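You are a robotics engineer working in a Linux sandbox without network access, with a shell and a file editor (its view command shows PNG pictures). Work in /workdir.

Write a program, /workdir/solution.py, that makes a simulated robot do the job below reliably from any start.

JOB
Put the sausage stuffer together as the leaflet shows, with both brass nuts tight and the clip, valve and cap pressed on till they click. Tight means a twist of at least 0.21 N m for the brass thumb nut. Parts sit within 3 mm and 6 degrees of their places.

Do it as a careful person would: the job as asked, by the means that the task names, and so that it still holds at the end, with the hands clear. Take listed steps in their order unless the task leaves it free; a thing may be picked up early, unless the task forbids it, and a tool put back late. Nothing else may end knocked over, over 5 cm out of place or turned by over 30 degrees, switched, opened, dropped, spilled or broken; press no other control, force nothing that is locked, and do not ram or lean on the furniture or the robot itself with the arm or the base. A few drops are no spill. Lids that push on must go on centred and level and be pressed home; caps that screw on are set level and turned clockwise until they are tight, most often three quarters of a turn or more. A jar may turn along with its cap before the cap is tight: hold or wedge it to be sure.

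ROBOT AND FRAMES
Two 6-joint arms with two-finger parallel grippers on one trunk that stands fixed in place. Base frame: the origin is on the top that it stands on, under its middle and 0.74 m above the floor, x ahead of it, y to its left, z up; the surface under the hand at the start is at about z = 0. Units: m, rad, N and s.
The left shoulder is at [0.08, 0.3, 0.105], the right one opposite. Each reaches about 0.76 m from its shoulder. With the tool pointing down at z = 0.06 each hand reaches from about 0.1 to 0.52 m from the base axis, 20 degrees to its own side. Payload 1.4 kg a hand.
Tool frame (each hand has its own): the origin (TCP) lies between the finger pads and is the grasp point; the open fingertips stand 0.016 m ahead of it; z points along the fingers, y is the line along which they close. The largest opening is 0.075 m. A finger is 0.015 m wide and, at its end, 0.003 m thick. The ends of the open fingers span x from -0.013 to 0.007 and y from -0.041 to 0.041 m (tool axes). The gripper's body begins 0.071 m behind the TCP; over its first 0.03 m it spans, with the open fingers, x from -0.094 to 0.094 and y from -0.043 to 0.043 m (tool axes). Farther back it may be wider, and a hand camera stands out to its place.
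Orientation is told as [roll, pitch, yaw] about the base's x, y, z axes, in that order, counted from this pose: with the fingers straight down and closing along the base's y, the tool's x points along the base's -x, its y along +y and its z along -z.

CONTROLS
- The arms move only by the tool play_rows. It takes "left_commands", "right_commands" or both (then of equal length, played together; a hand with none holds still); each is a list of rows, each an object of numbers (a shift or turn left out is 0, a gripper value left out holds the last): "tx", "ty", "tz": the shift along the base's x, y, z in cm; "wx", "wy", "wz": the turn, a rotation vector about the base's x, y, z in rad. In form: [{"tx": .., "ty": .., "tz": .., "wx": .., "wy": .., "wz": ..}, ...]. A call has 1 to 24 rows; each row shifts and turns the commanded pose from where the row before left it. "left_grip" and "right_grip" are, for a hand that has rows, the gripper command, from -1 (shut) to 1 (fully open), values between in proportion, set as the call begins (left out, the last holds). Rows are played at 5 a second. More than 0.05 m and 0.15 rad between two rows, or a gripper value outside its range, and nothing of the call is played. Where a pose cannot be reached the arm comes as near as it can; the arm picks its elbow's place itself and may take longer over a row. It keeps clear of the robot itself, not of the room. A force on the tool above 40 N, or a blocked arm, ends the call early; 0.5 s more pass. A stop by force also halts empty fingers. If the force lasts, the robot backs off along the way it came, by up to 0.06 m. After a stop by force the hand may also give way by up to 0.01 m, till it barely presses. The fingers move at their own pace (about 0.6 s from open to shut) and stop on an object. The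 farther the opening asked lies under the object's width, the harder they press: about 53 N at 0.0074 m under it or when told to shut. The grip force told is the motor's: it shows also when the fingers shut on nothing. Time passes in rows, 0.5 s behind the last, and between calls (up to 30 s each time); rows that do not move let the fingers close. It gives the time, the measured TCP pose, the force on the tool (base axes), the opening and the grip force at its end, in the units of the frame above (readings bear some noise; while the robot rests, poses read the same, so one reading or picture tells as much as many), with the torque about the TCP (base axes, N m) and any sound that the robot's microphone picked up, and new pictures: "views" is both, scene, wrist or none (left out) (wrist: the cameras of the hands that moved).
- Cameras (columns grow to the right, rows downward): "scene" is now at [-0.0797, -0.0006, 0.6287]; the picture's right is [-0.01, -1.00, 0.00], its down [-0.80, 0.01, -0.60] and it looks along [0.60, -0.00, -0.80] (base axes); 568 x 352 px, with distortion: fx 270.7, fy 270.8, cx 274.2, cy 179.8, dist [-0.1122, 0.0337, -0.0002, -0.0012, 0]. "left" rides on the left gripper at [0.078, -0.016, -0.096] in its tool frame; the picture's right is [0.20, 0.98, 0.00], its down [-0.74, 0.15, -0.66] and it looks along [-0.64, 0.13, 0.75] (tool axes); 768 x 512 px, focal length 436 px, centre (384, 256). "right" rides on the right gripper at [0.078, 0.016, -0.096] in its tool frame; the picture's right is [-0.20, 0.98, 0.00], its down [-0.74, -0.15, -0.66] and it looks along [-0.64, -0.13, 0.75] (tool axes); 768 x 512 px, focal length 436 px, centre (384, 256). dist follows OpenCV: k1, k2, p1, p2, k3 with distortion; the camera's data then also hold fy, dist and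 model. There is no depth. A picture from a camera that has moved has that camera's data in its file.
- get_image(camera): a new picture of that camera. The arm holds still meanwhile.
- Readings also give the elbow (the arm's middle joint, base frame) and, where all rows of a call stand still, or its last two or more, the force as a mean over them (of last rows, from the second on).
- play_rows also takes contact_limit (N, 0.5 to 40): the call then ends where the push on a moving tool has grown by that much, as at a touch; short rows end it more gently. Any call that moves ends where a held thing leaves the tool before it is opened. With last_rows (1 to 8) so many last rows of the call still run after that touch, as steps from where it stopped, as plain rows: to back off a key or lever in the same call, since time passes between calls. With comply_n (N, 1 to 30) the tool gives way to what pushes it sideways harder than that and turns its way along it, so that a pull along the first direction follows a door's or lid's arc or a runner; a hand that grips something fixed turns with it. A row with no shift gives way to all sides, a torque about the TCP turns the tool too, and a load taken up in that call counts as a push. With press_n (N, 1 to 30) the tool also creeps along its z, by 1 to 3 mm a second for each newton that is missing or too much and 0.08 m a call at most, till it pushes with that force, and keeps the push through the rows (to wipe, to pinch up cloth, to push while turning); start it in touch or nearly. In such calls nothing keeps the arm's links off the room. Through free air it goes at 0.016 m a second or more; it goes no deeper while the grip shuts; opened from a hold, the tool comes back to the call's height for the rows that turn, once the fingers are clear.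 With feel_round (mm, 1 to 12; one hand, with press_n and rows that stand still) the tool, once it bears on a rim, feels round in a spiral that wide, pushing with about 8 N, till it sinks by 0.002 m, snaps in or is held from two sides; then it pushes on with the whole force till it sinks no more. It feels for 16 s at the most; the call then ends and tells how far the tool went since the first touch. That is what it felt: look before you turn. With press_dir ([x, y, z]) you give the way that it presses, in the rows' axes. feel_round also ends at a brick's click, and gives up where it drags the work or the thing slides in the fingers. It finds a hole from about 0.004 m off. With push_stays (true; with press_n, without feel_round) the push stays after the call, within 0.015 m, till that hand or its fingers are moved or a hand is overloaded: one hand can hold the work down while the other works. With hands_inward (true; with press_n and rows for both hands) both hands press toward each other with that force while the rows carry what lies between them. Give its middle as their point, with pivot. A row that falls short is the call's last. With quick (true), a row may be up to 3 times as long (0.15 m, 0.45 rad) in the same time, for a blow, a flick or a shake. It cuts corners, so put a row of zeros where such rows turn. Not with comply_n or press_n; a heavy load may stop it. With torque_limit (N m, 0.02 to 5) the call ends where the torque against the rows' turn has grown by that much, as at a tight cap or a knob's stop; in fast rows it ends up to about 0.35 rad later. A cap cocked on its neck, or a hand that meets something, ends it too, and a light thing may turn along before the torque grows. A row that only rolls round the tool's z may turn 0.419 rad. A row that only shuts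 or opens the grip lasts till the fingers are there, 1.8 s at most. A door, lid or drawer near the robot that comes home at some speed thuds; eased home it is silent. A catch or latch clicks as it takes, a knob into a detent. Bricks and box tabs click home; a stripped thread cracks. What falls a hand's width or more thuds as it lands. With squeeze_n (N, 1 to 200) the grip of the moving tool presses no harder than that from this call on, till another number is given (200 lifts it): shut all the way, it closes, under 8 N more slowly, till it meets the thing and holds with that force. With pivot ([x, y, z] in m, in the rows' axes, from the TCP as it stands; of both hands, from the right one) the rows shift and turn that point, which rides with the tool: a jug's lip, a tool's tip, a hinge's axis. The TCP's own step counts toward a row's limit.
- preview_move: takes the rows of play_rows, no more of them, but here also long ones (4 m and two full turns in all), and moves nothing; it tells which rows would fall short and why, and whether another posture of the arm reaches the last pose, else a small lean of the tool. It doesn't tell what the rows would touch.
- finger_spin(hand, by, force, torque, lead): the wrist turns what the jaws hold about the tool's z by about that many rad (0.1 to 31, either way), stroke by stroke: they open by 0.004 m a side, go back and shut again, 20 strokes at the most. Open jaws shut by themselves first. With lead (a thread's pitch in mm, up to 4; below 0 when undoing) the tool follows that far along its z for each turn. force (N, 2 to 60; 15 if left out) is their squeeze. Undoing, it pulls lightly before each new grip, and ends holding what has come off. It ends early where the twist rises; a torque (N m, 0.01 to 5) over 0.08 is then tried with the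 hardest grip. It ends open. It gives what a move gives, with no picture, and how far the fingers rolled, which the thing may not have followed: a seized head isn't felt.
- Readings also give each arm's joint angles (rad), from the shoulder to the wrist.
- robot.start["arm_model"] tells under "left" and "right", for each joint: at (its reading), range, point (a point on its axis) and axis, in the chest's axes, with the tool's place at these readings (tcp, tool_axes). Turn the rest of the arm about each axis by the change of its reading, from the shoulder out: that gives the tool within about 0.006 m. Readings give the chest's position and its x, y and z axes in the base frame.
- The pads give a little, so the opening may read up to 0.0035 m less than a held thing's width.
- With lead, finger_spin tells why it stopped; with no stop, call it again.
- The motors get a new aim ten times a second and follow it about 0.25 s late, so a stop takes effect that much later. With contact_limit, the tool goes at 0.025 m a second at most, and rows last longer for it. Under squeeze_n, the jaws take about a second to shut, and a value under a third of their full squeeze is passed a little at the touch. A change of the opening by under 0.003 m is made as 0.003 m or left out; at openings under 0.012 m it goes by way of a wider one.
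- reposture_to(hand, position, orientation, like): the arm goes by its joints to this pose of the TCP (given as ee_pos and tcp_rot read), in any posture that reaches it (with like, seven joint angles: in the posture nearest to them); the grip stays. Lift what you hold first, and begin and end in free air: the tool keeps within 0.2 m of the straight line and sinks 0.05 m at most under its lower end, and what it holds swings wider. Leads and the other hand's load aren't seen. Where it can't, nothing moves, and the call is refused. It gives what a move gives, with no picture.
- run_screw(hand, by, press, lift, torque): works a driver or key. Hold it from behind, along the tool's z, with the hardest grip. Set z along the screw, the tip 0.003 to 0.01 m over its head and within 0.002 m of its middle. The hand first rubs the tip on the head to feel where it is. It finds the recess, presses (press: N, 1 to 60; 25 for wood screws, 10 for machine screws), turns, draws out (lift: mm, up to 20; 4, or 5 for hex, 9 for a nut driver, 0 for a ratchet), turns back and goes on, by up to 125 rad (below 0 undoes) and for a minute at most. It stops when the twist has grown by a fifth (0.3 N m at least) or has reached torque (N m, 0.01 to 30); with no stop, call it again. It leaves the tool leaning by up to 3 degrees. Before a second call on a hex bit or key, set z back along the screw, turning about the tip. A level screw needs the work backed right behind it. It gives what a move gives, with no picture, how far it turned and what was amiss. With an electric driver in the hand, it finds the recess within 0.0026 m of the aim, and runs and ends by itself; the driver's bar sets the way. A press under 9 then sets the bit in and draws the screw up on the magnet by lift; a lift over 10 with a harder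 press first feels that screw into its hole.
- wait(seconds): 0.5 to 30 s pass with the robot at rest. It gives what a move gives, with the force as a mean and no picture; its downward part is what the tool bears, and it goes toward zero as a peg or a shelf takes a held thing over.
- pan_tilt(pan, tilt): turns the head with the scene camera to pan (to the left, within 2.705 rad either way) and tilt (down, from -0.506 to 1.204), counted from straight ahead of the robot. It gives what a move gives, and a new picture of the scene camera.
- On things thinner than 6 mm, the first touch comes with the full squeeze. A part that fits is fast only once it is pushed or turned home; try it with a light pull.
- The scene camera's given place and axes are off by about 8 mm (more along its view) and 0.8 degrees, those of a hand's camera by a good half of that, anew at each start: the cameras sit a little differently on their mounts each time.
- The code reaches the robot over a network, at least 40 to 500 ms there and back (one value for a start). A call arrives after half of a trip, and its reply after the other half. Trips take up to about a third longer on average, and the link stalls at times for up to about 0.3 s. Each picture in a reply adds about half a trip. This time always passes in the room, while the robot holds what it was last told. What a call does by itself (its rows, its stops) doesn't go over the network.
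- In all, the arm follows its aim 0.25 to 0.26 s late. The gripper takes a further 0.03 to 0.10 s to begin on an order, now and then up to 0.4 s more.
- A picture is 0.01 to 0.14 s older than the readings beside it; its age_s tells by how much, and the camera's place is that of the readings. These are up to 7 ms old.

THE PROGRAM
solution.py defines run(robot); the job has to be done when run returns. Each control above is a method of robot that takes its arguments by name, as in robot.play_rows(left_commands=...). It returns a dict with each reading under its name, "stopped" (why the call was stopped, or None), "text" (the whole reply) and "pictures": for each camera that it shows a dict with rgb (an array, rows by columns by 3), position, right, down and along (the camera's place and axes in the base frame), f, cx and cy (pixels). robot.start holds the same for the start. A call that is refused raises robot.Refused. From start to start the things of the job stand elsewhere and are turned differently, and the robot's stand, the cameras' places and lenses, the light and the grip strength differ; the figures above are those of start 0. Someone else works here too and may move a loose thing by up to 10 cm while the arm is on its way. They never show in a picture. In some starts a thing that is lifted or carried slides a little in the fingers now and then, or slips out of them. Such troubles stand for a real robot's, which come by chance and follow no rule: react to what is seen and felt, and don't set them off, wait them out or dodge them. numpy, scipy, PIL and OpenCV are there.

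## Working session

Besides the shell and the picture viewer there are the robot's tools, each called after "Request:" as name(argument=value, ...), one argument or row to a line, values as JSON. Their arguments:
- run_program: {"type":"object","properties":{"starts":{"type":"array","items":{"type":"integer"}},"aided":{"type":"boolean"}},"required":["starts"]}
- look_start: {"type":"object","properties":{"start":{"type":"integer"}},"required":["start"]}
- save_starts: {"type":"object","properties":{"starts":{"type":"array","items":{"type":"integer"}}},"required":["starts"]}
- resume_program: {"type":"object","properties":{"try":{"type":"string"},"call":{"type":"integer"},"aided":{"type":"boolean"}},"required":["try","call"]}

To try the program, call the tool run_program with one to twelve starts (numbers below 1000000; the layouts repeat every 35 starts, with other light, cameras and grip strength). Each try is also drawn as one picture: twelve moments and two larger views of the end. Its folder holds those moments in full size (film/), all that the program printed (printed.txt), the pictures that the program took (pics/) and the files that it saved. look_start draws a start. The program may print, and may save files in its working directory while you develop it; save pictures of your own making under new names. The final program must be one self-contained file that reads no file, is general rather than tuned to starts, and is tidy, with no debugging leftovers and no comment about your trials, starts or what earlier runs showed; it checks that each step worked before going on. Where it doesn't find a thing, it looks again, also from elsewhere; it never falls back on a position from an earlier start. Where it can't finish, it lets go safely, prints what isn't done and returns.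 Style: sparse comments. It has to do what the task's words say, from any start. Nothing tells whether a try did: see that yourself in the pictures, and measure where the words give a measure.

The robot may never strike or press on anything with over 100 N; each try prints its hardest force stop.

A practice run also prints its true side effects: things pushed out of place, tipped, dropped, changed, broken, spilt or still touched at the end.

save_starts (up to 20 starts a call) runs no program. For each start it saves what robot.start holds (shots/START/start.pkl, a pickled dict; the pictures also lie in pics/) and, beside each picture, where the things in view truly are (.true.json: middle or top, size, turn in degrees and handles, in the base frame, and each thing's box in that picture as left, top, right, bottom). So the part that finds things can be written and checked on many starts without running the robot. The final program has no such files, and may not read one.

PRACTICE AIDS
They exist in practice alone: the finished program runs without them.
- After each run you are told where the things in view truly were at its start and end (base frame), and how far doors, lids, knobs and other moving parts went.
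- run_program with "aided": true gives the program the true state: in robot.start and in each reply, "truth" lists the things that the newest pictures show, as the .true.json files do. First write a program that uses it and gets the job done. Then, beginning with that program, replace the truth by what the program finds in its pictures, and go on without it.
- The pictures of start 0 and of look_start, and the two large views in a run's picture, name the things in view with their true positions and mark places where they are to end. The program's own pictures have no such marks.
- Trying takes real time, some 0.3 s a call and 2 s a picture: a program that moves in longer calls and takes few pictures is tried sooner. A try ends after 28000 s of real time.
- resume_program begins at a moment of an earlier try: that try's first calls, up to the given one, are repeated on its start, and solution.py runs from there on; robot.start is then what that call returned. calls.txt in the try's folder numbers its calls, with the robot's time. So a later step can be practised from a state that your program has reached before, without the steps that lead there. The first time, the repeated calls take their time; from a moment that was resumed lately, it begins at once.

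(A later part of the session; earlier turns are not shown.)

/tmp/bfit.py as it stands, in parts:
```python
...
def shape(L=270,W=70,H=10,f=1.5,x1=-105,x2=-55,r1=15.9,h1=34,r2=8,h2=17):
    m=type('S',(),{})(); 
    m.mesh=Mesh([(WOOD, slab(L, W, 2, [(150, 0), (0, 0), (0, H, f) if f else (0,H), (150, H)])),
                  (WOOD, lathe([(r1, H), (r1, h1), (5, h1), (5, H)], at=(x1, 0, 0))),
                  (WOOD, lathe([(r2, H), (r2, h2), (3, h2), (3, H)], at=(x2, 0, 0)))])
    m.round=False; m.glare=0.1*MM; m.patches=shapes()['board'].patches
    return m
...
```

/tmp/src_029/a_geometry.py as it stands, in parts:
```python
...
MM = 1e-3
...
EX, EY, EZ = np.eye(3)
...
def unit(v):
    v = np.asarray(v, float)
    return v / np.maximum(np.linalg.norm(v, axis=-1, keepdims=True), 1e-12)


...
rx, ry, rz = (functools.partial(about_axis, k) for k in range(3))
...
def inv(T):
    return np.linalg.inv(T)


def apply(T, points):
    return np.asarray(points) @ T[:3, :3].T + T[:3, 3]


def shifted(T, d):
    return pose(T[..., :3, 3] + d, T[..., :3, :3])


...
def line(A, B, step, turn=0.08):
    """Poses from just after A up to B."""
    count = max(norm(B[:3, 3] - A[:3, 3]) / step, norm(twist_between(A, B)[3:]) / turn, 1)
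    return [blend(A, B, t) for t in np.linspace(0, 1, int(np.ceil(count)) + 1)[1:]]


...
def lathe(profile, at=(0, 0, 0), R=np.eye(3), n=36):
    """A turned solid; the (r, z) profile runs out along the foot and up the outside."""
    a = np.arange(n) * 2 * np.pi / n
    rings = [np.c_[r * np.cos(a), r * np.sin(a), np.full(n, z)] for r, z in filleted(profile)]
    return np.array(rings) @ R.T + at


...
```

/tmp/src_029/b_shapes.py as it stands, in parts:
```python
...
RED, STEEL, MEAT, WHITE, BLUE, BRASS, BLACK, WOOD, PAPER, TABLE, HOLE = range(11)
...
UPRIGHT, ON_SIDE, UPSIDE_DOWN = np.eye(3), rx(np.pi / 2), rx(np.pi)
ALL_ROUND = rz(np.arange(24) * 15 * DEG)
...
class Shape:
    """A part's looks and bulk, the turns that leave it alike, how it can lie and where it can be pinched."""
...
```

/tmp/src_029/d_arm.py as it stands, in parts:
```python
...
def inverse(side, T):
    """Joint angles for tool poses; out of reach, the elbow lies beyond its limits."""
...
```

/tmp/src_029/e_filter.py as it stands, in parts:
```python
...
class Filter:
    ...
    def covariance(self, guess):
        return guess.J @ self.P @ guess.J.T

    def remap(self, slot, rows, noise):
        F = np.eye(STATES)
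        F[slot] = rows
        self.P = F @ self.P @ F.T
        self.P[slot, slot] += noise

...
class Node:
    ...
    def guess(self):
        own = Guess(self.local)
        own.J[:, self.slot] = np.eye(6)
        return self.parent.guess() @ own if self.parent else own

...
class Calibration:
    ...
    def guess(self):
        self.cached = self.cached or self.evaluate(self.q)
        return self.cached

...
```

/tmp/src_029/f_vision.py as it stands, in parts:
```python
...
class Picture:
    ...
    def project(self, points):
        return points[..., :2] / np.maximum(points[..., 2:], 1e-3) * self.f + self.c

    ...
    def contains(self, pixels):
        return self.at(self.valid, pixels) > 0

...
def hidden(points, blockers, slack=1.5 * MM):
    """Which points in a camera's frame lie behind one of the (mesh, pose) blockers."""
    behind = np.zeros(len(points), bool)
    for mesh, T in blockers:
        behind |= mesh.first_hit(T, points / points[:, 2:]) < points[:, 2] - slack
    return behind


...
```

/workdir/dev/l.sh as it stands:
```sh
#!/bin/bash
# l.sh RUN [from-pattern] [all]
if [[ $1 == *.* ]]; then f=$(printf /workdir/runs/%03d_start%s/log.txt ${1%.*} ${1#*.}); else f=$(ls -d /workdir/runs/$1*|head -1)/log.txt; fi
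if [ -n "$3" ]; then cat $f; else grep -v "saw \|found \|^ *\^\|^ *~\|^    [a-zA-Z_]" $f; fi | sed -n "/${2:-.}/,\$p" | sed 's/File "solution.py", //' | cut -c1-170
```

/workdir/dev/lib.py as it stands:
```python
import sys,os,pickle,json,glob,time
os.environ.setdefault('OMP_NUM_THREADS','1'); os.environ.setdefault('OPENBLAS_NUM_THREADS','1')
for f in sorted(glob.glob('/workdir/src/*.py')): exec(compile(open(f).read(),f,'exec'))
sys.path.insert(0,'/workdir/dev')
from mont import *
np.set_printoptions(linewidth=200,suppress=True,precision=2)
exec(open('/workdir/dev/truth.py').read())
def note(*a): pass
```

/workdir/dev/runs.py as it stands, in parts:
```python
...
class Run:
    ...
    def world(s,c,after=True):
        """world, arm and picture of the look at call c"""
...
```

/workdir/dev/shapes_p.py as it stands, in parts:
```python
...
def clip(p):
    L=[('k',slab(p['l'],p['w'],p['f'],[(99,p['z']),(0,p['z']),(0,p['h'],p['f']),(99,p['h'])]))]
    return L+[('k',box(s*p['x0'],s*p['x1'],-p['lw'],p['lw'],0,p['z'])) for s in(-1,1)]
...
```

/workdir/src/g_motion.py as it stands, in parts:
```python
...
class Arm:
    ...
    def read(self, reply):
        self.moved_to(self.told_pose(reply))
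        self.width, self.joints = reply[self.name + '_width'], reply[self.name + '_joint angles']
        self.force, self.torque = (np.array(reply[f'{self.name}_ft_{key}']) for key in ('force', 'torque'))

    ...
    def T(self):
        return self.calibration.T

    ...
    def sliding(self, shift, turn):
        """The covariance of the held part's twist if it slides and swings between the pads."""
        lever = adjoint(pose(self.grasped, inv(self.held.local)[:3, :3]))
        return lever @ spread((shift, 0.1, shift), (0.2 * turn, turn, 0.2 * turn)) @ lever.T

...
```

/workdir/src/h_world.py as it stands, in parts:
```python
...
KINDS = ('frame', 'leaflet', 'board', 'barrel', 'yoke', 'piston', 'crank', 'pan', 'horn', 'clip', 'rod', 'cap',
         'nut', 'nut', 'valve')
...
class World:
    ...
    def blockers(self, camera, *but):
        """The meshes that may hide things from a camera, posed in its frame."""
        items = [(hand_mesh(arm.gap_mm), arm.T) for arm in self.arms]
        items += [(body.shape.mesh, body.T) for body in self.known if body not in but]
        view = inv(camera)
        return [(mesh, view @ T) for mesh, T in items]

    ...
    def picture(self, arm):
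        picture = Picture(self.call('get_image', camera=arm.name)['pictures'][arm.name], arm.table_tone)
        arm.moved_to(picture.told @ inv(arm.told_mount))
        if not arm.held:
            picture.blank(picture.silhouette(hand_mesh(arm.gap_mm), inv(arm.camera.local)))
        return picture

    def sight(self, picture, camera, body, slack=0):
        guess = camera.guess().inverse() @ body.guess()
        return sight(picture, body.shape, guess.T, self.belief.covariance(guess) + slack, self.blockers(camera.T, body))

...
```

View /tmp/m.png

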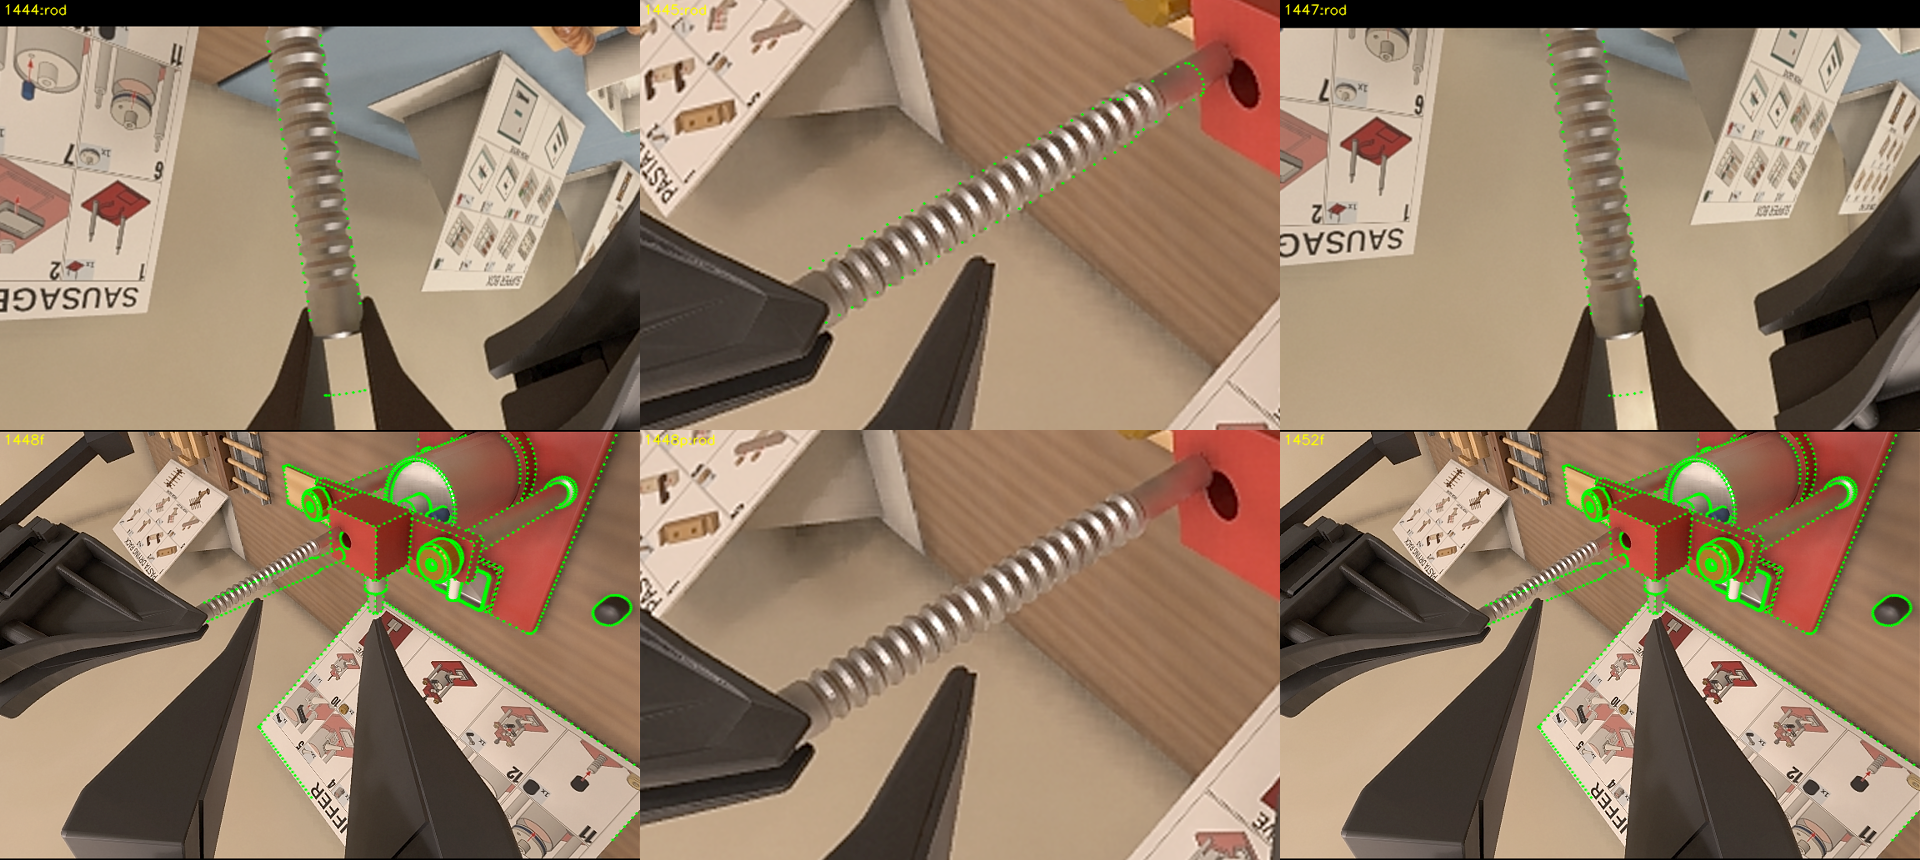

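```bash
cd /workdir; cat dev/slide.py; cat dev/truth.py | head -60
```

```text
"""slide.py RUN... : true in-hand shifts of held parts between looks"""
exec(open('/workdir/dev/runs.py').read())
for n in sys.argv[1:]:
    R=Run(n); prev=None; out=[]; w=World(R)
    for c in sorted(R.looks):
        _,name,focus,st0,st1,widths=R.looks[c]
        restore(w,pickle.loads(pickle.dumps(dict(st1,P=st0['P'])))); arm=w.arms[name=='right']
        if not arm.held:
            if not any(a.held for a in w.arms):
                ts=[t for t in R.byc[c][2].get('truth') or [] if focus and TN.get(t['name'])==KINDS[focus[0]]]
                prev=None
                if ts: b=w.bodies[focus[0]]; t=min(ts,key=lambda t:norm(b.middle-t['centre'])); off=b.middle-t['centre']
            continue
        b=arm.held; ts=[t for t in R.byc[c][2].get('truth') or [] if TN.get(t['name'])==b.kind]
        if not ts: continue
        t=min(ts,key=lambda t:norm(b.middle-t['centre']))
        before=arm.T@st0['bodies'][w.bodies.index(b)][0]
        moved=(b.middle-apply(before,b.shape.mesh.centre))@arm.T[:3,:3]/MM; ang=b.shape.angle_between(before,b.T)/DEG
        e=(t['centre']-b.middle+(off if prev is None else prev))@arm.T[:3,:3]/MM; prev=b.middle-t['centre']
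        if norm(moved)>2.5 or ang>5 or norm(e)>6: out.append('#%d %s est(%.0f %.0f %.0f|%.0f°) resid(%.0f %.0f %.0f)'%(c,b.kind,*moved,ang,*e))
    print(n,'; '.join(out))
TN={'stuffer frame':'frame','parts board':'board','filled barrel':'barrel','drip pan':'pan','stuffing horn':'horn','horn clip':'clip','piston':'piston','air valve':'valve','gear yoke':'yoke','crank':'crank','rod cap':'cap','brass thumb nut':'nut','toothed rod':'rod','leaflet':'leaflet'}
def truth_poses(t):
    n=TN[t['name']]; s=shapes()[n]; tilt=t.get('tilt',0); R=rz(t['yaw']*DEG)
    if n=='horn': Rs=[R@rx(7.2*DEG)]
    elif n=='leaflet': return n,[pose(np.array(t['centre'])*[1,1,0],R)@pose((0,-.0965,0))]
    elif tilt>150: Rs=[R@UPSIDE_DOWN]
    elif tilt>60: Rs=[R@rz(a)@ON_SIDE for a in np.arange(12)*np.pi/6]
    else: Rs=[R]
    return n,[pose(t['centre'],R)@pose(-s.mesh.centre) for R in Rs]
def show(pic,items,size=(400,300),gain=1.3,rot180=True,blockers=(),box=None):
    px=np.concatenate([Edges(pic,m,T,[b for b in list(items)+list(blockers) if b[0] is not m]).pixels for m,T in items]+[np.zeros((0,2))])
    if box is None and not len(px): box=(0,0,*pic.size)
    lo,hi=(px.min(0)-15,px.max(0)+15) if box is None else (np.array(box[:2]),np.array(box[2:]))
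    c=(lo+hi)/2; w,h=size; s=min(w/(hi-lo)[0],h/(hi-lo)[1],5)
    im=crop(pic.rgb,c,w,h,s,rot=False,gain=gain).copy()
    for u in (px-c)*s+[w/2,h/2]: cv2.circle(im,tuple((u*16).astype(int)),12,(0,255,0),-1,cv2.LINE_AA,4)
    return im[::-1,::-1] if rot180 else im
def why(w,arm,T,opening,ignore=()):
    balls=np.r_[placed_balls(T,hand_balls(round(opening/MM))),link_balls(arm.side,inverse(arm.side,T))[2:]]
    d={'floor':(balls[:,2]-balls[:,3]).min()}
    for b in w.bodies:
        if b.known and b not in ignore:
            g=b.shape.distance(apply(inv(b.T),balls[:,:3]))-balls[:,3]; d[b.kind+str(w.bodies.index(b))]=g.min()
    k=sorted(d,key=d.get)[:2]; return ' '.join('%s %.1f'%(n,d[n]/MM) for n in k)+' all %.1f'%(w.clearance(arm,T[None],opening,ignore=ignore)[0]/MM)
COL={RED:(190,50,40),STEEL:(170,170,175),MEAT:(200,110,100),WHITE:(240,240,240),BLUE:(50,90,220),BRASS:(200,160,40),BLACK:(60,60,60),WOOD:(210,170,110),PAPER:(230,230,230),HOLE:(20,20,20)}
def render(items,eye,at,size=(500,400),f=700):
    z=unit(np.subtract(at,eye)); x=unit(np.cross(z,EZ+1e-3*EX)); C=inv(pose(eye,np.c_[x,np.cross(z,x),z]))
    im=np.full((size[1],size[0],3),120,np.uint8); zb=np.full(size[::-1],9.)
    for m,T in items:
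        M=C@T; q=apply(M,m.quads); n=m.normals@M[:3,:3].T
        for Q,N,c in zip(q,n,m.colours):
            if (Q[:,2]<.02).any() or N@Q[0]>=0: continue
            px=Q[:,:2]/Q[:,2:]*f+np.array(size)/2; lo=np.clip(np.floor(px.min(0)).astype(int),0,size); hi=np.clip(np.ceil(px.max(0)).astype(int)+1,0,size)
            if (hi<=lo).any(): continue
            mk=np.zeros((hi-lo)[::-1],np.uint8); cv2.fillConvexPoly(mk,((px-lo)*8).round().astype(np.int32),1,8,3)
            yy,xx=np.nonzero(mk); yy+=lo[1]; xx+=lo[0]
            d=(N@Q[0])/np.minimum(N[0]*(xx-size[0]/2)/f+N[1]*(yy-size[1]/2)/f+N[2],-1e-6); k=d<zb[yy,xx]
            zb[yy[k],xx[k]]=d[k]; im[yy[k],xx[k]]=np.array(COL[c])*(.55+.45*abs(N@unit((.3,-.6,-.7))))
    return im
def scene(w): return [(b.shape.mesh,b.T) for b in w.bodies if b.known]
```

```bash
cd /workdir; time python3 dev/slide.py $(for s in 0 1 2 3 4 5 6 7 8 9 10 11; do echo 29.$s; done) $(for s in 7 12 14 19 20 21 24 25 26 31 33; do echo 32.$s; done) | cut -c1-900
```

```text
29.0 
29.1 #250 horn est(-0 -0 0|8°) resid(-0 0 0)
29.2 #520 valve est(0 1 1|6°) resid(-1 0 2); #556 yoke est(2 0 4|2°) resid(-2 -0 -5)
29.3 #143 barrel est(-4 0 3|5°) resid(0 -0 0)
29.4 #261 horn est(-0 -0 1|12°) resid(1 0 2); #265 horn est(-1 -1 3|24°) resid(-1 -0 3); #269 horn est(0 2 2|4°) resid(2 -1 -4)
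29.5 
29.6 #214 barrel est(1 0 2|1°) resid(1 1 0); #524 yoke est(0 0 0|0°) resid(14 0 20); #580 yoke est(-0 -0 0|0°) resid(4 -0 5); #595 yoke est(-0 -2 0|0°) resid(-4 0 -6); #638 rod est(6 0 2|0°) resid(-6 0 -1); #1023 rod est(3 -0 -1|2°) resid(-3 -1 -0)
29.7 
29.8 #191 horn est(-2 0 -2|3°) resid(-1 0 -2); #230 horn est(0 0 -0|0°) resid(3 1 6); #236 horn est(3 0 7|1°) resid(-3 -0 -7); #289 horn est(-0 -0 1|9°) resid(1 -3 -3); #845 nut est(0 1 -1|9°) resid(0 -1 0)
29.9 #263 barrel est(-3 2 4|4°) resid(1 1 0); #369 clip est(0 0 1|7°) resid(2 -1 -2)
29.10 #905 crank est(0 0 0|5°) resid(0 -0 1)
29.11 #330 piston est(-0 0 0|0°) resid(-7 0 4); #403 valve est(-0 -0 1|1°) resid(4 -0 -6); #457 yoke est(-0 -0 0|0°) resid(2 -7 -4); #497 nut est(0 0 -0|0°) resid(5 0 -8); #635 nut est(0 0 -0|0°) resid(4 6 -3); #944 crank est(0 0 -0|0°) resid(-0 8 -1)
32.7 
32.12 #581 yoke est(4 0 5|0°) resid(2 0 -1); #931 rod est(3 0 0|1°) resid(-0 2 0)
32.14 #201 pan est(0 0 -0|0°) resid(2 0 9); #377 horn est(0 -0 11|19°) resid(0 -0 0); #1430 rod est(-0 1 -1|1°) resid(11 -1 8); #1466 rod est(0 0 -0|0°) resid(-4 1 5); #1470 rod est(0 0 0|0°) resid(5 -1 -3); #1475 rod est(0 -1 -1|2°) resid(-8 0 1); #1488 rod est(7 1 -6|17°) resid(-4 5 3); #1492 rod est(0 0 0|1°) resid(-3 1 -7)
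32.19 #166 barrel est(-3 1 3|5°) resid(1 -0 -1)
32.20 #241 barrel est(-3 1 3|5°) resid(1 0 -1)
32.21 #219 barrel est(-2 1 1|3°) resid(1 1 1); #274 barrel est(0 0 -0|0°) resid(6 -1 -3); #278 barrel est(6 0 -1|9°) resid(-6 1 2); #294 barrel est(3 0 -1|7°) resid(1 -1 -2)
32.24 #1598 rod est(0 -3 -0|2°) resid(-1 -1 2); #1720 cap est(0 -0 -0|3°) resid(2 -3 -5)
32.25 #322 barrel est(4 1 -3|8°) resid(1 -1 -2)
32.26 #432 horn est(-0 0 -0|9°) resid(-0 -0 1); #445 horn est(0 -0 -0|36°) resid(0 0 3); #462 horn est(-0 0 3|1°) resid(0 0 -3)
32.31 
32.33 #210 barrel est(-3 -0 2|5°) resid(0 -0 1)
real	0m22.077s
user	0m19.032s
sys	0m1.648s
```

```bash
cd /workdir; cat > /tmp/v.py <<'E'
exec(open('/workdir/dev/runs.py').read())
np.set_printoptions(precision=2,suppress=True,linewidth=200)
for n,cs in (('32.14',(1430,1436,1444,1445,1447,1448,201)),('32.12',(924,931,939,940)),('29.6',(524,580,638)),('29.8',(230,))):
  R=Run(n)
  for c in cs:
    w,arm,pic=R.world(c,False); a=[x for x in w.arms if x.held][0]; b=a.held
    out=[]
    for s in (0,3,6,9,12,15,18,22,26):
        g=arm.camera.guess().inverse()@b.guess(); rel=inv(b.T)@shifted(b.T,-s*MM*EZ)
        g=g@rel; C=w.belief.covariance(g)+a.sliding(1.5,3)
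        seen=sight(pic,b.shape,g.T,C,w.blockers(arm.camera.T,b))
        if seen and seen.length: out.append('%d:%.2f/%d/%.0f'%(s,seen.support,seen.length,(b.middle-apply(arm.camera.T@seen.T,b.shape.mesh.centre))[2]/MM))
    print(n,c,b.kind,arm is a,*out)
E
python3 /tmp/v.py
```

```text
32.14 1430 rod True 0:0.48/447/4 3:0.51/444/5 6:0.49/440/5 9:0.52/441/8 12:0.55/445/11 15:0.55/441/14 18:0.55/448/14 22:0.51/399/24 26:0.51/394/25
32.14 1436 rod True 0:0.32/435/1 3:0.35/430/2 6:0.37/439/6 9:0.41/444/13 12:0.40/442/14 15:0.44/440/14 18:0.44/442/14 22:0.33/405/25 26:0.39/391/27
32.14 1444 rod True 0:0.36/449/1 3:0.34/451/3 6:0.38/450/6 9:0.37/440/12 12:0.37/449/12 15:0.41/448/13 18:0.35/443/15 22:0.30/397/25 26:0.38/388/27
32.14 1445 rod False 0:0.54/376/1 3:0.56/379/3 6:0.58/389/7 9:0.60/399/10 12:0.59/387/11 15:0.61/385/13 18:0.61/385/15 22:0.54/377/20 26:0.51/377/26
32.14 1447 rod True 0:0.28/444/-0 3:0.29/441/4 6:0.30/449/5 9:0.31/448/10 12:0.40/446/13 15:0.37/444/13 18:0.36/447/14 22:0.31/403/25 26:0.33/394/26
32.14 1448 rod False 0:0.47/382/1 3:0.55/381/3 6:0.60/388/7 9:0.62/401/9 12:0.62/391/12 15:0.61/390/13 18:0.57/381/17 22:0.53/379/20 26:0.53/377/26
32.14 201 pan True 0:0.40/1263/6 3:0.37/1291/7 6:0.43/1285/8 9:0.52/1256/13 12:0.52/1256/13 15:0.54/1235/15 18:0.50/1239/12 22:0.45/1246/15 26:0.36/822/28
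32.12 924 rod True 0:0.60/429/0 3:0.59/432/1 6:0.52/442/6 9:0.57/434/12 12:0.57/447/15 15:0.55/438/17 18:0.55/435/17 22:0.53/439/21 26:0.58/431/24
32.12 931 rod True 0:0.49/442/2 3:0.50/435/3 6:0.46/432/9 9:0.49/439/14 12:0.47/443/13 15:0.50/430/16 18:0.47/441/20 22:0.46/427/23 26:0.46/422/24
32.12 939 rod True 0:0.50/438/0 3:0.51/433/0 6:0.46/442/8 9:0.48/441/12 12:0.48/440/12 15:0.50/441/14 18:0.48/442/18 22:0.47/431/22 26:0.43/391/28
32.12 940 rod False 0:0.46/509/-3 3:0.39/521/2 6:0.40/525/3 9:0.39/522/3 12:0.37/541/9 15:0.36/527/14 18:0.37/525/18 22:0.31/517/20 26:0.31/514/26
29.6 524 yoke True 0:0.15/3259/2 3:0.14/2897/10 6:0.20/2900/10 9:0.20/2905/10 12:0.30/2521/21 15:0.76/2444/23 18:0.76/2444/23 22:0.76/2437/23 26:0.76/2444/23
29.6 580 yoke True 0:0.29/2840/6 3:0.68/2846/7 6:0.68/2847/7 9:0.67/2863/6 12:0.66/2860/6 15:0.44/2864/8 18:0.18/2668/14 22:0.22/2331/21 26:0.23/2361/24
29.6 638 rod True 0:0.44/455/9 3:0.43/452/1 6:0.43/454/10 9:0.44/460/10 12:0.43/463/15 15:0.44/466/17 18:0.43/467/17 22:0.44/466/19 26:0.43/430/27
29.8 230 horn True 0:0.32/798/5 3:0.79/782/7 6:0.81/786/7 9:0.80/786/7 12:0.81/786/7 15:0.80/785/7 18:0.54/776/10 22:0.38/777/17 26:0.41/769/16
```

```bash
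cd /workdir; cat > /tmp/v.py <<'E'
exec(open('/workdir/dev/runs.py').read())
# straighten the rod: columns = z along the rod (mm), rows = across
rows=[]
for n,c in (('32.12',917),('32.12',924),('32.12',940),('32.31',None),('32.33',None),('32.7',None),('29.0',None),('29.2',None)):
  R=Run(n)
  if c is None:
    cs=[k for k,l in R.looks.items() if l[2] and KINDS[l[2][0]]=='rod' and l[4]['arms'][l[1]=='right'][8] is None and any(a[8] is not None for a in l[4]['arms'])]
    c=cs[1]
  w,arm,pic=R.world(c); b=w['rod']; T=inv(arm.camera.T)@b.T
  eye=inv(T)[:3,3]; u=unit(np.cross(EZ,eye))
  z,a=np.meshgrid(np.arange(-8,137,0.1),np.arange(-8,8,0.1))
  P=(z[...,None]*EZ+a[...,None]*u)*MM
  px=pic.project(apply(T,P.reshape(-1,3))).reshape(*z.shape,2).astype(np.float32)
  im=cv2.remap(pic.rgb,px,None,cv2.INTER_CUBIC); 
  for k in range(0,131,5): cv2.line(im,((k+8)*10,0),((k+8)*10,12 if k%10 else 22),(0,255,0),1)
  cv2.putText(im,'%s %d elev %.0f'%(n,c,np.degrees(np.arcsin(unit(eye-0.07*EZ)[2]))),(5,150),0,0.5,(255,255,0),1)
  rows.append(im)
cv2.imwrite('/tmp/m.png',np.concatenate(rows)[...,::-1])
E
python3 /tmp/v.py
```

```text
Traceback (most recent call last):
  File "/tmp/v.py", line 8, in <module>
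    c=cs[1]
      ~~^^^
IndexError: list index out of range
```

View /tmp/m.png

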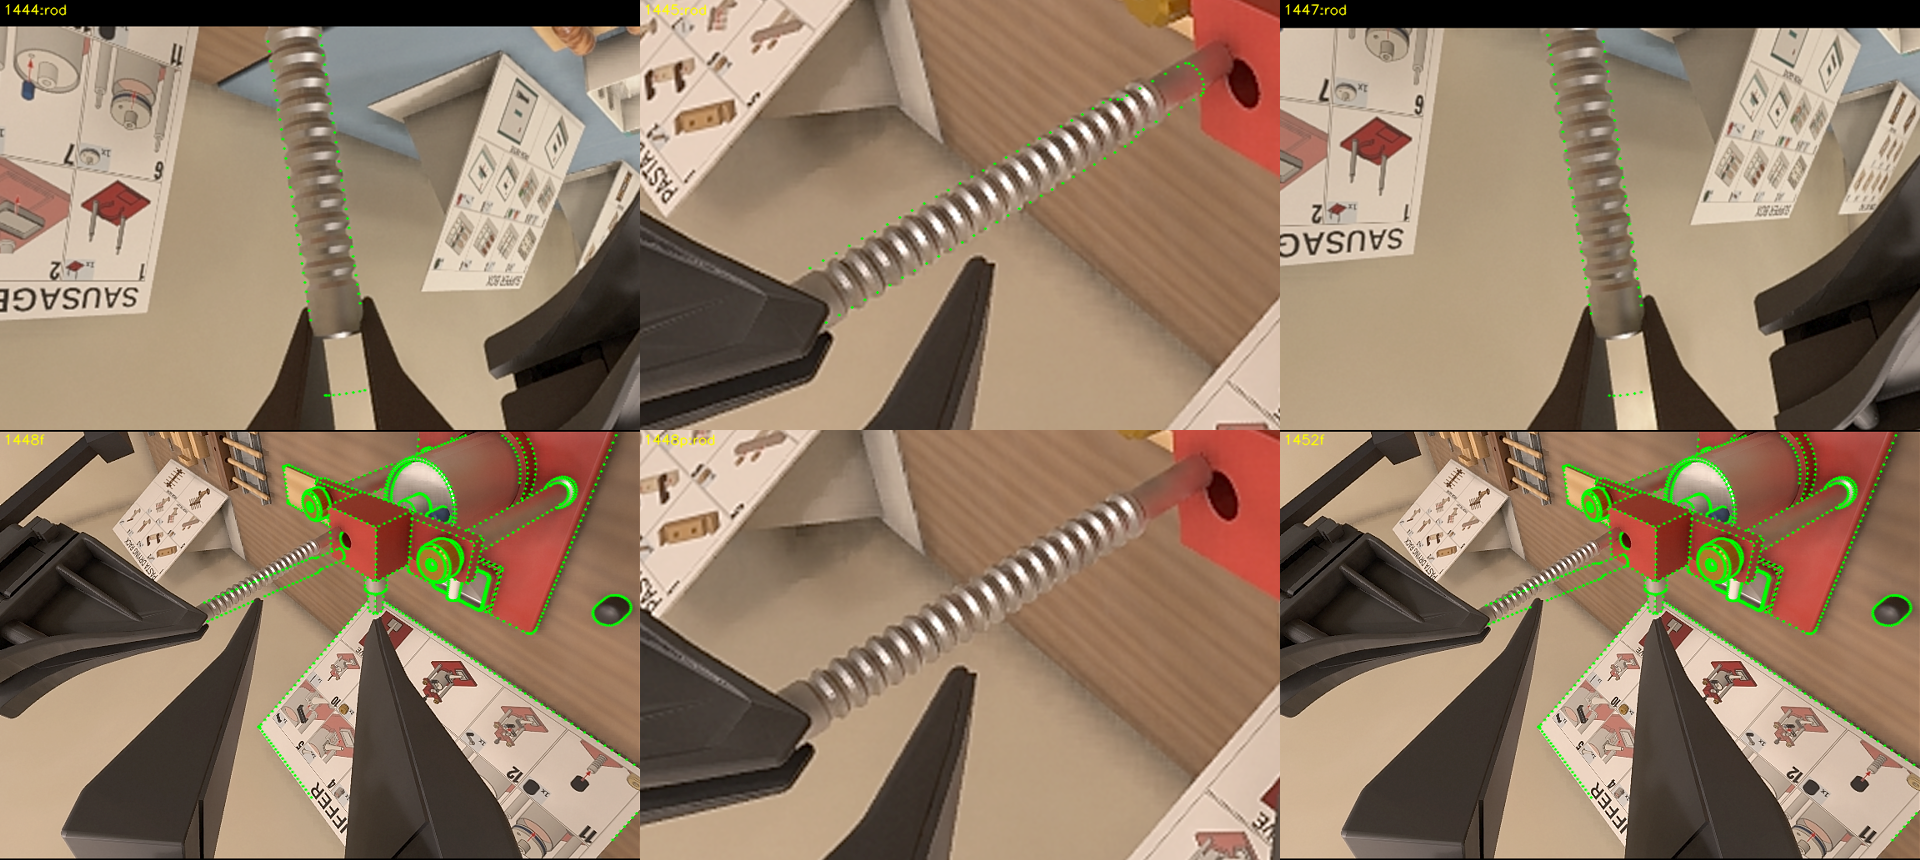

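```bash
cd /workdir; sed -i 's/    c=cs\[1\]/    if len(cs)<2: continue\n    c=cs[1]/; s/(.29.0.,None),(.29.2.,None)/("29.1",None),("29.2",None),("29.5",None)/' /tmp/v.py; python3 /tmp/v.py
```

```text
(no output)
```

View /tmp/m.png

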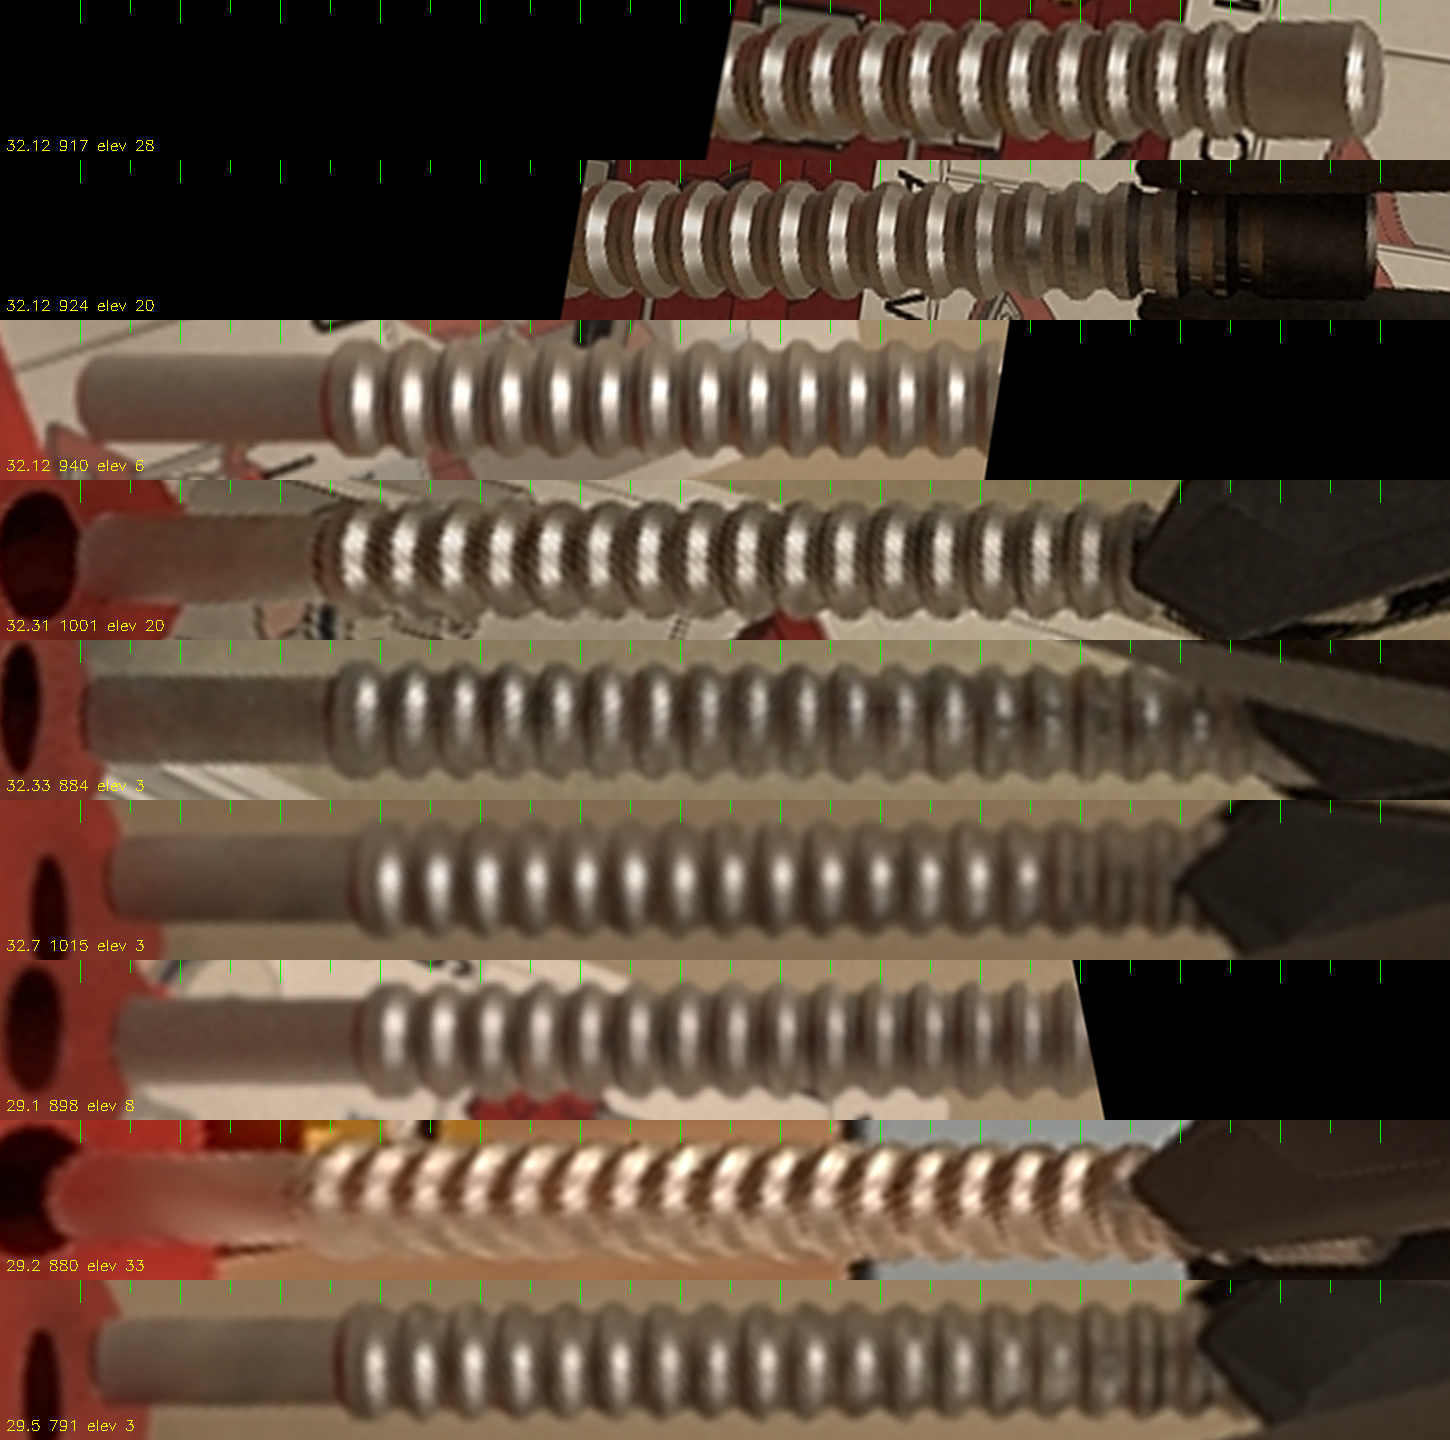

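```bash
cd /workdir; cat > /tmp/v.py <<'E'
exec(open('/workdir/dev/runs.py').read())
import time
np.set_printoptions(precision=2,suppress=True,linewidth=200)
def rod(kind):
    P=4.95
    if kind=='saw': teeth=[(r,25+P*k+dz) for k in range(18) for r,dz in ((4.8,0),(6,P/2))]
    if kind=='trap': teeth=[(r,25+P*k+dz) for k in range(18) for r,dz in ((4.7,0),(5.9,1.6),(5.9,3.3))]
    profile=[(0,0),(4.5,0),*teeth,(4.8,25+P*18),(6,116.5),(6,129,1),(0,129)]
    return Shape([(STEEL, lathe(profile, n=16))], ALL_ROUND, (ON_SIDE,), glare=0.6)
for kind in sys.argv[1:]:
 sh=rod(kind); print(kind)
 for n,cs in (('32.14',(1430,1436,1444,1445,1448)),('32.12',(924,931,940)),('29.6',(638,)),('32.7',(1015,)),('29.1',(898,)),('29.2',(880,))):
  R=Run(n)
  for c in cs:
    w,arm,pic=R.world(c,False); a=[x for x in w.arms if x.held][0]; b=a.held
    out=[]; t=time.time()
    for s in (-4,0,4,8,12,16,20):
        g=arm.camera.guess().inverse()@b.guess(); rel=inv(b.T)@shifted(b.T,-s*MM*EZ)
        g=g@rel; C=w.belief.covariance(g)+a.sliding(1.5,3)
        seen=sight(pic,sh,g.T,C,w.blockers(arm.camera.T,b))
        if seen and seen.length: out.append('%.2f/%d/%.0f'%(seen.support,seen.length,(b.middle-apply(arm.camera.T@seen.T,b.shape.mesh.centre))[2]/MM))
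    print(n,c,arm is a,*out,'%.1fs'%(time.time()-t))
E
python3 /tmp/v.py saw trap
```

```text
saw
32.14 1430 True 0.42/1491/-1 0.57/1382/5 0.59/1396/6 0.60/1311/10 0.61/1309/10 0.62/1267/16 0.60/1159/20 0.8s
32.14 1436 True 0.48/1484/-3 0.30/1492/1 0.35/1417/6 0.48/1337/11 0.58/1271/11 0.57/1199/16 0.55/1133/21 0.9s
32.14 1444 True 0.49/1452/-4 0.49/1401/1 0.43/1388/4 0.52/1304/10 0.55/1264/11 0.56/1211/15 0.55/1087/20 0.8s
32.14 1445 False 0.47/1028/-7 0.49/1063/-2 0.50/1103/3 0.51/1127/8 0.51/1113/13 0.50/1099/18 0.50/1104/18 1.0s
32.14 1448 False 0.51/1025/-4 0.51/1058/1 0.52/1104/6 0.52/1103/6 0.55/1122/13 0.55/1127/13 0.51/1099/18 1.0s
32.12 924 True 0.52/1668/-3 0.68/1508/2 0.49/1471/6 0.48/1388/11 0.65/1384/12 0.65/1305/17 0.50/1250/22 0.9s
32.12 931 True 0.44/1686/-2 0.38/1518/-1 0.49/1581/3 0.53/1391/13 0.54/1360/14 0.54/1302/18 0.41/1172/23 0.9s
32.12 940 False 0.59/1249/-5 0.57/1297/-1 0.60/1325/-1 0.57/1404/4 0.55/1481/9 0.47/1516/14 0.45/1563/19 1.0s
29.6 638 True 0.29/1745/-13 0.36/1590/-7 0.34/1580/-8 0.37/1546/-3 0.54/1329/16 0.55/1177/21 0.57/1176/21 2.0s
32.7 1015 False 0.63/985/-2 0.63/985/-2 0.57/1024/3 0.54/1048/8 0.51/1047/13 0.51/1049/13 0.46/1056/18 1.0s
29.1 898 False 0.34/1371/-6 0.50/1438/-2 0.47/1513/3 0.43/1570/8 0.30/1567/8 0.32/1622/13 0.31/1648/18 1.0s
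29.2 880 False 0.55/760/-4 0.56/785/1 0.55/780/1 0.53/773/6 0.52/772/11 0.51/759/16 0.50/742/20 1.1s
trap
32.14 1430 True 0.46/1939/-1 0.50/1811/5 0.50/1810/5 0.51/1708/10 0.53/1655/15 0.53/1647/15 0.55/1490/20 1.0s
32.14 1436 True 0.39/2018/-4 0.39/1906/1 0.29/1829/6 0.46/1666/10 0.45/1705/11 0.43/1589/16 0.43/1464/21 1.1s
32.14 1444 True 0.24/2064/-5 0.29/1883/1 0.29/1755/6 0.32/1684/11 0.36/1697/11 0.36/1598/16 0.38/1427/20 1.0s
32.14 1445 False 0.41/1247/-2 0.59/1233/-1 0.61/1277/4 0.40/1336/7 0.46/1312/11 0.64/1265/14 0.63/1240/18 1.4s
32.14 1448 False 0.42/1220/-4 0.42/1254/1 0.62/1273/4 0.42/1329/7 0.46/1303/10 0.46/1265/15 0.45/1239/20 1.4s
32.12 924 True 0.34/2128/-3 0.54/2050/1 0.55/1918/6 0.56/1789/11 0.50/1814/11 0.51/1675/16 0.48/1528/21 1.0s
32.12 931 True 0.46/2028/-2 0.36/2028/2 0.46/1841/8 0.45/1742/13 0.43/1728/14 0.42/1633/18 0.43/1521/22 0.9s
32.12 940 False 0.47/1692/-3 0.52/1732/-1 0.52/1731/-1 0.48/1818/4 0.44/1913/9 0.41/1986/14 0.39/2067/18 1.3s
29.6 638 True 0.32/2310/-9 0.37/2171/-4 0.39/2060/1 0.41/1968/6 0.40/1748/16 0.38/1616/21 0.40/1625/21 2.1s
32.7 1015 False 0.46/1234/-2 0.57/1217/-1 0.53/1259/4 0.50/1281/9 0.45/1284/13 0.47/1272/14 0.43/1281/18 1.2s
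29.1 898 False 0.36/1876/-4 0.51/1886/-2 0.47/1990/3 0.40/2058/7 0.44/2121/13 0.43/2125/13 0.41/2150/17 1.3s
29.2 880 False 0.66/830/-3 0.64/847/-1 0.66/855/2 0.65/833/7 0.63/835/12 0.64/826/12 0.59/796/21 1.4s
```

```bash
cd /workdir; cat > /tmp/v.py <<'E'
exec(open('/workdir/dev/runs.py').read())
np.set_printoptions(precision=2,suppress=True,linewidth=200)
def teeth_shift(picture, T, blockers):
    z, shifts = np.arange(-30, 150, 0.5), np.arange(-26, 10.1, 0.5)
    facing = rz(np.array([-0.5, 0, 0.5])) @ unit(inv(T)[:3, 3] * (1, 1, 0))
    points = apply(T, (5.5 * facing[:, None] + z[:, None] * EZ) * MM)
    pixels = picture.project(points)
    shown = picture.contains(pixels) & ~hidden(points.reshape(-1, 3), blockers).reshape(3, -1)
    tones = ndimage.map_coordinates(picture.tones.mean(2), pixels.T[::-1], order=1).T
    ripple = ndimage.minimum_filter1d(ndimage.morphological_gradient(tones, (1, 11)), 13)
    toothed = shown & (abs(z - 65) < 35)
    if toothed.sum() < 60:
        return None
    votes = (np.clip(ripple / np.median(ripple[toothed]) * 4 - 1.5, -1, 1) * shown).mean(0)
    along = z - shifts[:, None]
    scores = np.where((along > 25.5) & (along < 116), 0.5, -0.5 * ((along > 2) & (along < 127))) @ votes
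    best = scores.argmax()
    return shifts[best], scores[best] - scores[abs(shifts - shifts[best]) > 4].max(), scores[best]-scores[shifts==0][0], np.median(ripple[toothed])
for n in ['32.14','32.12','32.7','32.24','32.31','32.33']+['29.%d'%k for k in (1,2,5,6,8,10,11)]:
  R=Run(n); out=[]
  for c in [k for k,l in R.looks.items() if l[2] and KINDS[l[2][0]]=='rod' and any(a[8] is not None for a in l[4]['arms'])][:14]:
    w,arm,pic=R.world(c); a=[x for x in w.arms if x.held][0]; b=a.held
    r=teeth_shift(pic,inv(arm.camera.T)@b.T,w.blockers(arm.camera.T,b))
    out.append('%s%s'%('o' if arm is a else 'W','%+.0f(%.0f,%.0f)'%r[:3] if r else '-'))
  print(n,*out)
E
python3 /tmp/v.py
```

```text
32.14 o-14(5,25) o-11(5,10) o-12(4,8) W-11(9,22) o-0(1,0) W-14(1,17) o+0(3,0) W-20(0,21) o+1(5,2) W-20(3,40) o-2(3,1) W-25(3,6) o-2(3,1) W-6(8,9)
32.12 o+2(4,2) o+10(0,4) o+6(1,5) W+0(6,1)
32.7 o+2(6,1) o+3(0,2) o+4(1,3) W+1(6,1) o+4(1,4) W+4(4,3) o+3(1,5) W+4(5,4) o- W-10(3,4)
32.24 o+2(2,1) o+2(3,1) o+2(3,0) W+2(6,1) o+1(3,0) W+2(6,2) o+1(3,1) W+2(4,2) o+10(1,3) W-8(2,3) o+10(2,8) W-8(2,3) o+10(1,6) W-8(3,3)
32.31 o+10(1,6) o+2(1,1) o+0(2,0) W+4(4,4) o+2(4,2) W+4(3,2) o+1(2,0) W+5(7,9) o+2(3,2) W+5(7,8) o+3(2,4) W+4(4,4) o+3(4,3) W+4(5,4)
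32.33 o+2(2,2) o-12(1,3) o+10(0,2) W+1(6,1) o-12(1,2) W+0(5,0) o-12(1,5) W+2(8,3) o-12(1,4) W-2(5,2) o+10(2,4) W-1(4,1)
29.1 o+10(0,3) o+3(1,4) o+3(1,3) W+4(6,5) o+3(1,4) W+6(3,5) o+3(2,3) W+6(7,11) o+3(1,4) W+6(3,4) o+4(2,3) W+6(7,11) o+4(1,3) W+7(6,11)
29.2 o+2(4,3) o+1(4,1) o+2(3,1) W+2(5,2) o+2(4,1) W+2(7,2) o+2(3,2) W+4(2,3) o+10(0,6) W-8(4,5)
29.5 o+4(2,2) o+2(2,2) o+2(2,1) W+0(6,0) o+2(3,4) W+1(7,1) o+3(3,4) W+2(5,2) o- W+2(2,1)
29.6 o+10(7,16) o+10(6,17) o+10(7,18) o+10(7,15) o+3(1,5) o+4(1,5) o+10(0,5) W+3(8,5) o+4(1,5) W+4(7,7) o+4(3,5) W+4(5,11) o+3(3,4) W+3(7,6)
29.8 o+2(2,1) o+3(2,4) o+3(2,5) W+4(3,2) o+4(2,5) W+4(6,4) o+4(1,5) W+4(6,5) o+3(2,5) W+3(6,2) o+3(1,5) W+2(7,2) o+4(2,5) W+3(5,5)
29.10 o+2(1,2) o+10(1,5) o+10(3,9) W+1(6,1) o+10(1,6) W+2(5,2) o+10(2,9) W+2(6,3) o+10(3,9) W+2(6,2) o+10(0,3) W+2(6,3) o+10(3,10) W+4(4,3)
29.11 o+10(8,18) o+4(3,9) o+4(3,8) W+2(4,2) o+4(3,10) W+2(9,3) o+4(2,10) W+2(12,6) o+4(2,9) W+3(7,5) o+4(2,10) W+2(8,5) o+4(3,10) W+2(6,4)
```

```bash
cd /workdir; for s in 21 25 26; do echo "== $s"; dev/l.sh 32.$s "= valve" | grep -v "rub \|Traceback\|^  line" | head -32; done
```

```text
== 21
#539 1002s ===== valve
#540 1002s TROUBLE there is no way to take the valve
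#551 1030s inspect valve right
#552 1030s       MISSED nut sup 0.29 col 0.89 len 652 sur 1.4  
#552 1030s TROUBLE there is no way to take the valve
#557 1042s inspect valve right
#558 1042s TROUBLE there is no way to take the valve
#563 1054s inspect valve right
#564 1054s       MISSED nut sup 0.30 col 0.89 len 608 sur 1.2  
#564 1054s TROUBLE there is no way to take the valve
#569 1067s inspect valve right
#570 1067s TROUBLE there is no way to take the valve
#575 1079s inspect valve right
#576 1079s       MISSED nut sup 0.28 col 0.89 len 640 sur 1.7  
#576 1079s TROUBLE there is no way to take the valve
#581 1092s inspect valve right
#582 1092s TROUBLE there is no way to take the valve
#587 1104s inspect valve right
#588 1104s       MISSED nut sup 0.29 col 0.89 len 628 sur 1.8  
#588 1104s TROUBLE there is no way to take the valve
<run_path>.Trouble: there is no way to take the valve

== 25
#550 847s ===== valve
#551 847s TROUBLE there is no way to take the valve
#560 871s inspect valve right
#561 871s       MISSED nut sup 0.36 col 0.93 len 551 sur 6.1  
#561 871s       MISSED board sup 0.59 col 0.74 len 590 sur 43.2  
#561 871s move valve right True
#565 892s pick valve [-0.1 -0.3 0.1 | 0.0 -0.0 -0.0] opening 21.00
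#567 895s       MISSED nut sup 0.36 col 0.90 len 616 sur 5.6  
#567 895s pick valve [0.0 -0.3 0.1 | 0.0 0.0 -0.1] opening 21.00
#569 899s    reply: stopped in row 4 (right hand): the force on the tool changed by as much as was asked
#571 901s    reply: stopped in row 2 (right hand): the force on the tool changed by as much as was asked
#572 902s at grasp [-0.54 -0.82  7.62]
#572 902s TROUBLE the fingers did not get round the valve
#579 915s inspect valve right
#580 915s move valve right True
#587 943s pick valve [-0.1 -0.2 0.0 | -0.0 -0.0 0.1] opening 21.00
#587 943s TROUBLE the valve lies otherwise than planned for
#593 955s inspect valve right
#594 955s move valve right True
#601 983s pick valve [0.1 -0.3 -0.0 | -0.0 -0.0 0.2] opening 21.00
#601 983s TROUBLE the valve lies otherwise than planned for
#607 996s inspect valve right
#608 996s move valve right True
#615 1024s pick valve [0.1 -0.1 0.0 | -0.0 -0.0 0.1] opening 24.00
#617 1027s       MISSED nut sup 0.35 col 0.90 len 619 sur 6.1  
#617 1027s pick valve [0.0 0.1 0.0 | -0.0 -0.0 0.1] opening 24.00
#619 1031s    reply: stopped in row 4 (right hand): the force on the tool changed by as much as was asked
#621 1033s    reply: stopped in row 2 (right hand): the force on the tool changed by as much as was asked
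#622 1034s at grasp [-1.34 -0.51  7.72]
#622 1034s TROUBLE the fingers did not get round the valve
#629 1048s inspect valve right
#630 1048s move valve right True
== 26
#677 1141s ===== valve
#678 1141s TROUBLE there is no way to take the valve
#687 1157s inspect valve left
#688 1157s TROUBLE there is no way to take the valve
#693 1167s inspect valve left
#694 1167s TROUBLE there is no way to take the valve
#700 1182s inspect valve left
#701 1182s TROUBLE there is no way to take the valve
#707 1196s inspect valve left
#708 1196s TROUBLE there is no way to take the valve
#714 1210s inspect valve left
#715 1210s TROUBLE there is no way to take the valve
#721 1224s inspect valve left
#722 1224s TROUBLE there is no way to take the valve
#728 1237s inspect valve left
#729 1237s TROUBLE there is no way to take the valve
<run_path>.Trouble: there is no way to take the valve
```

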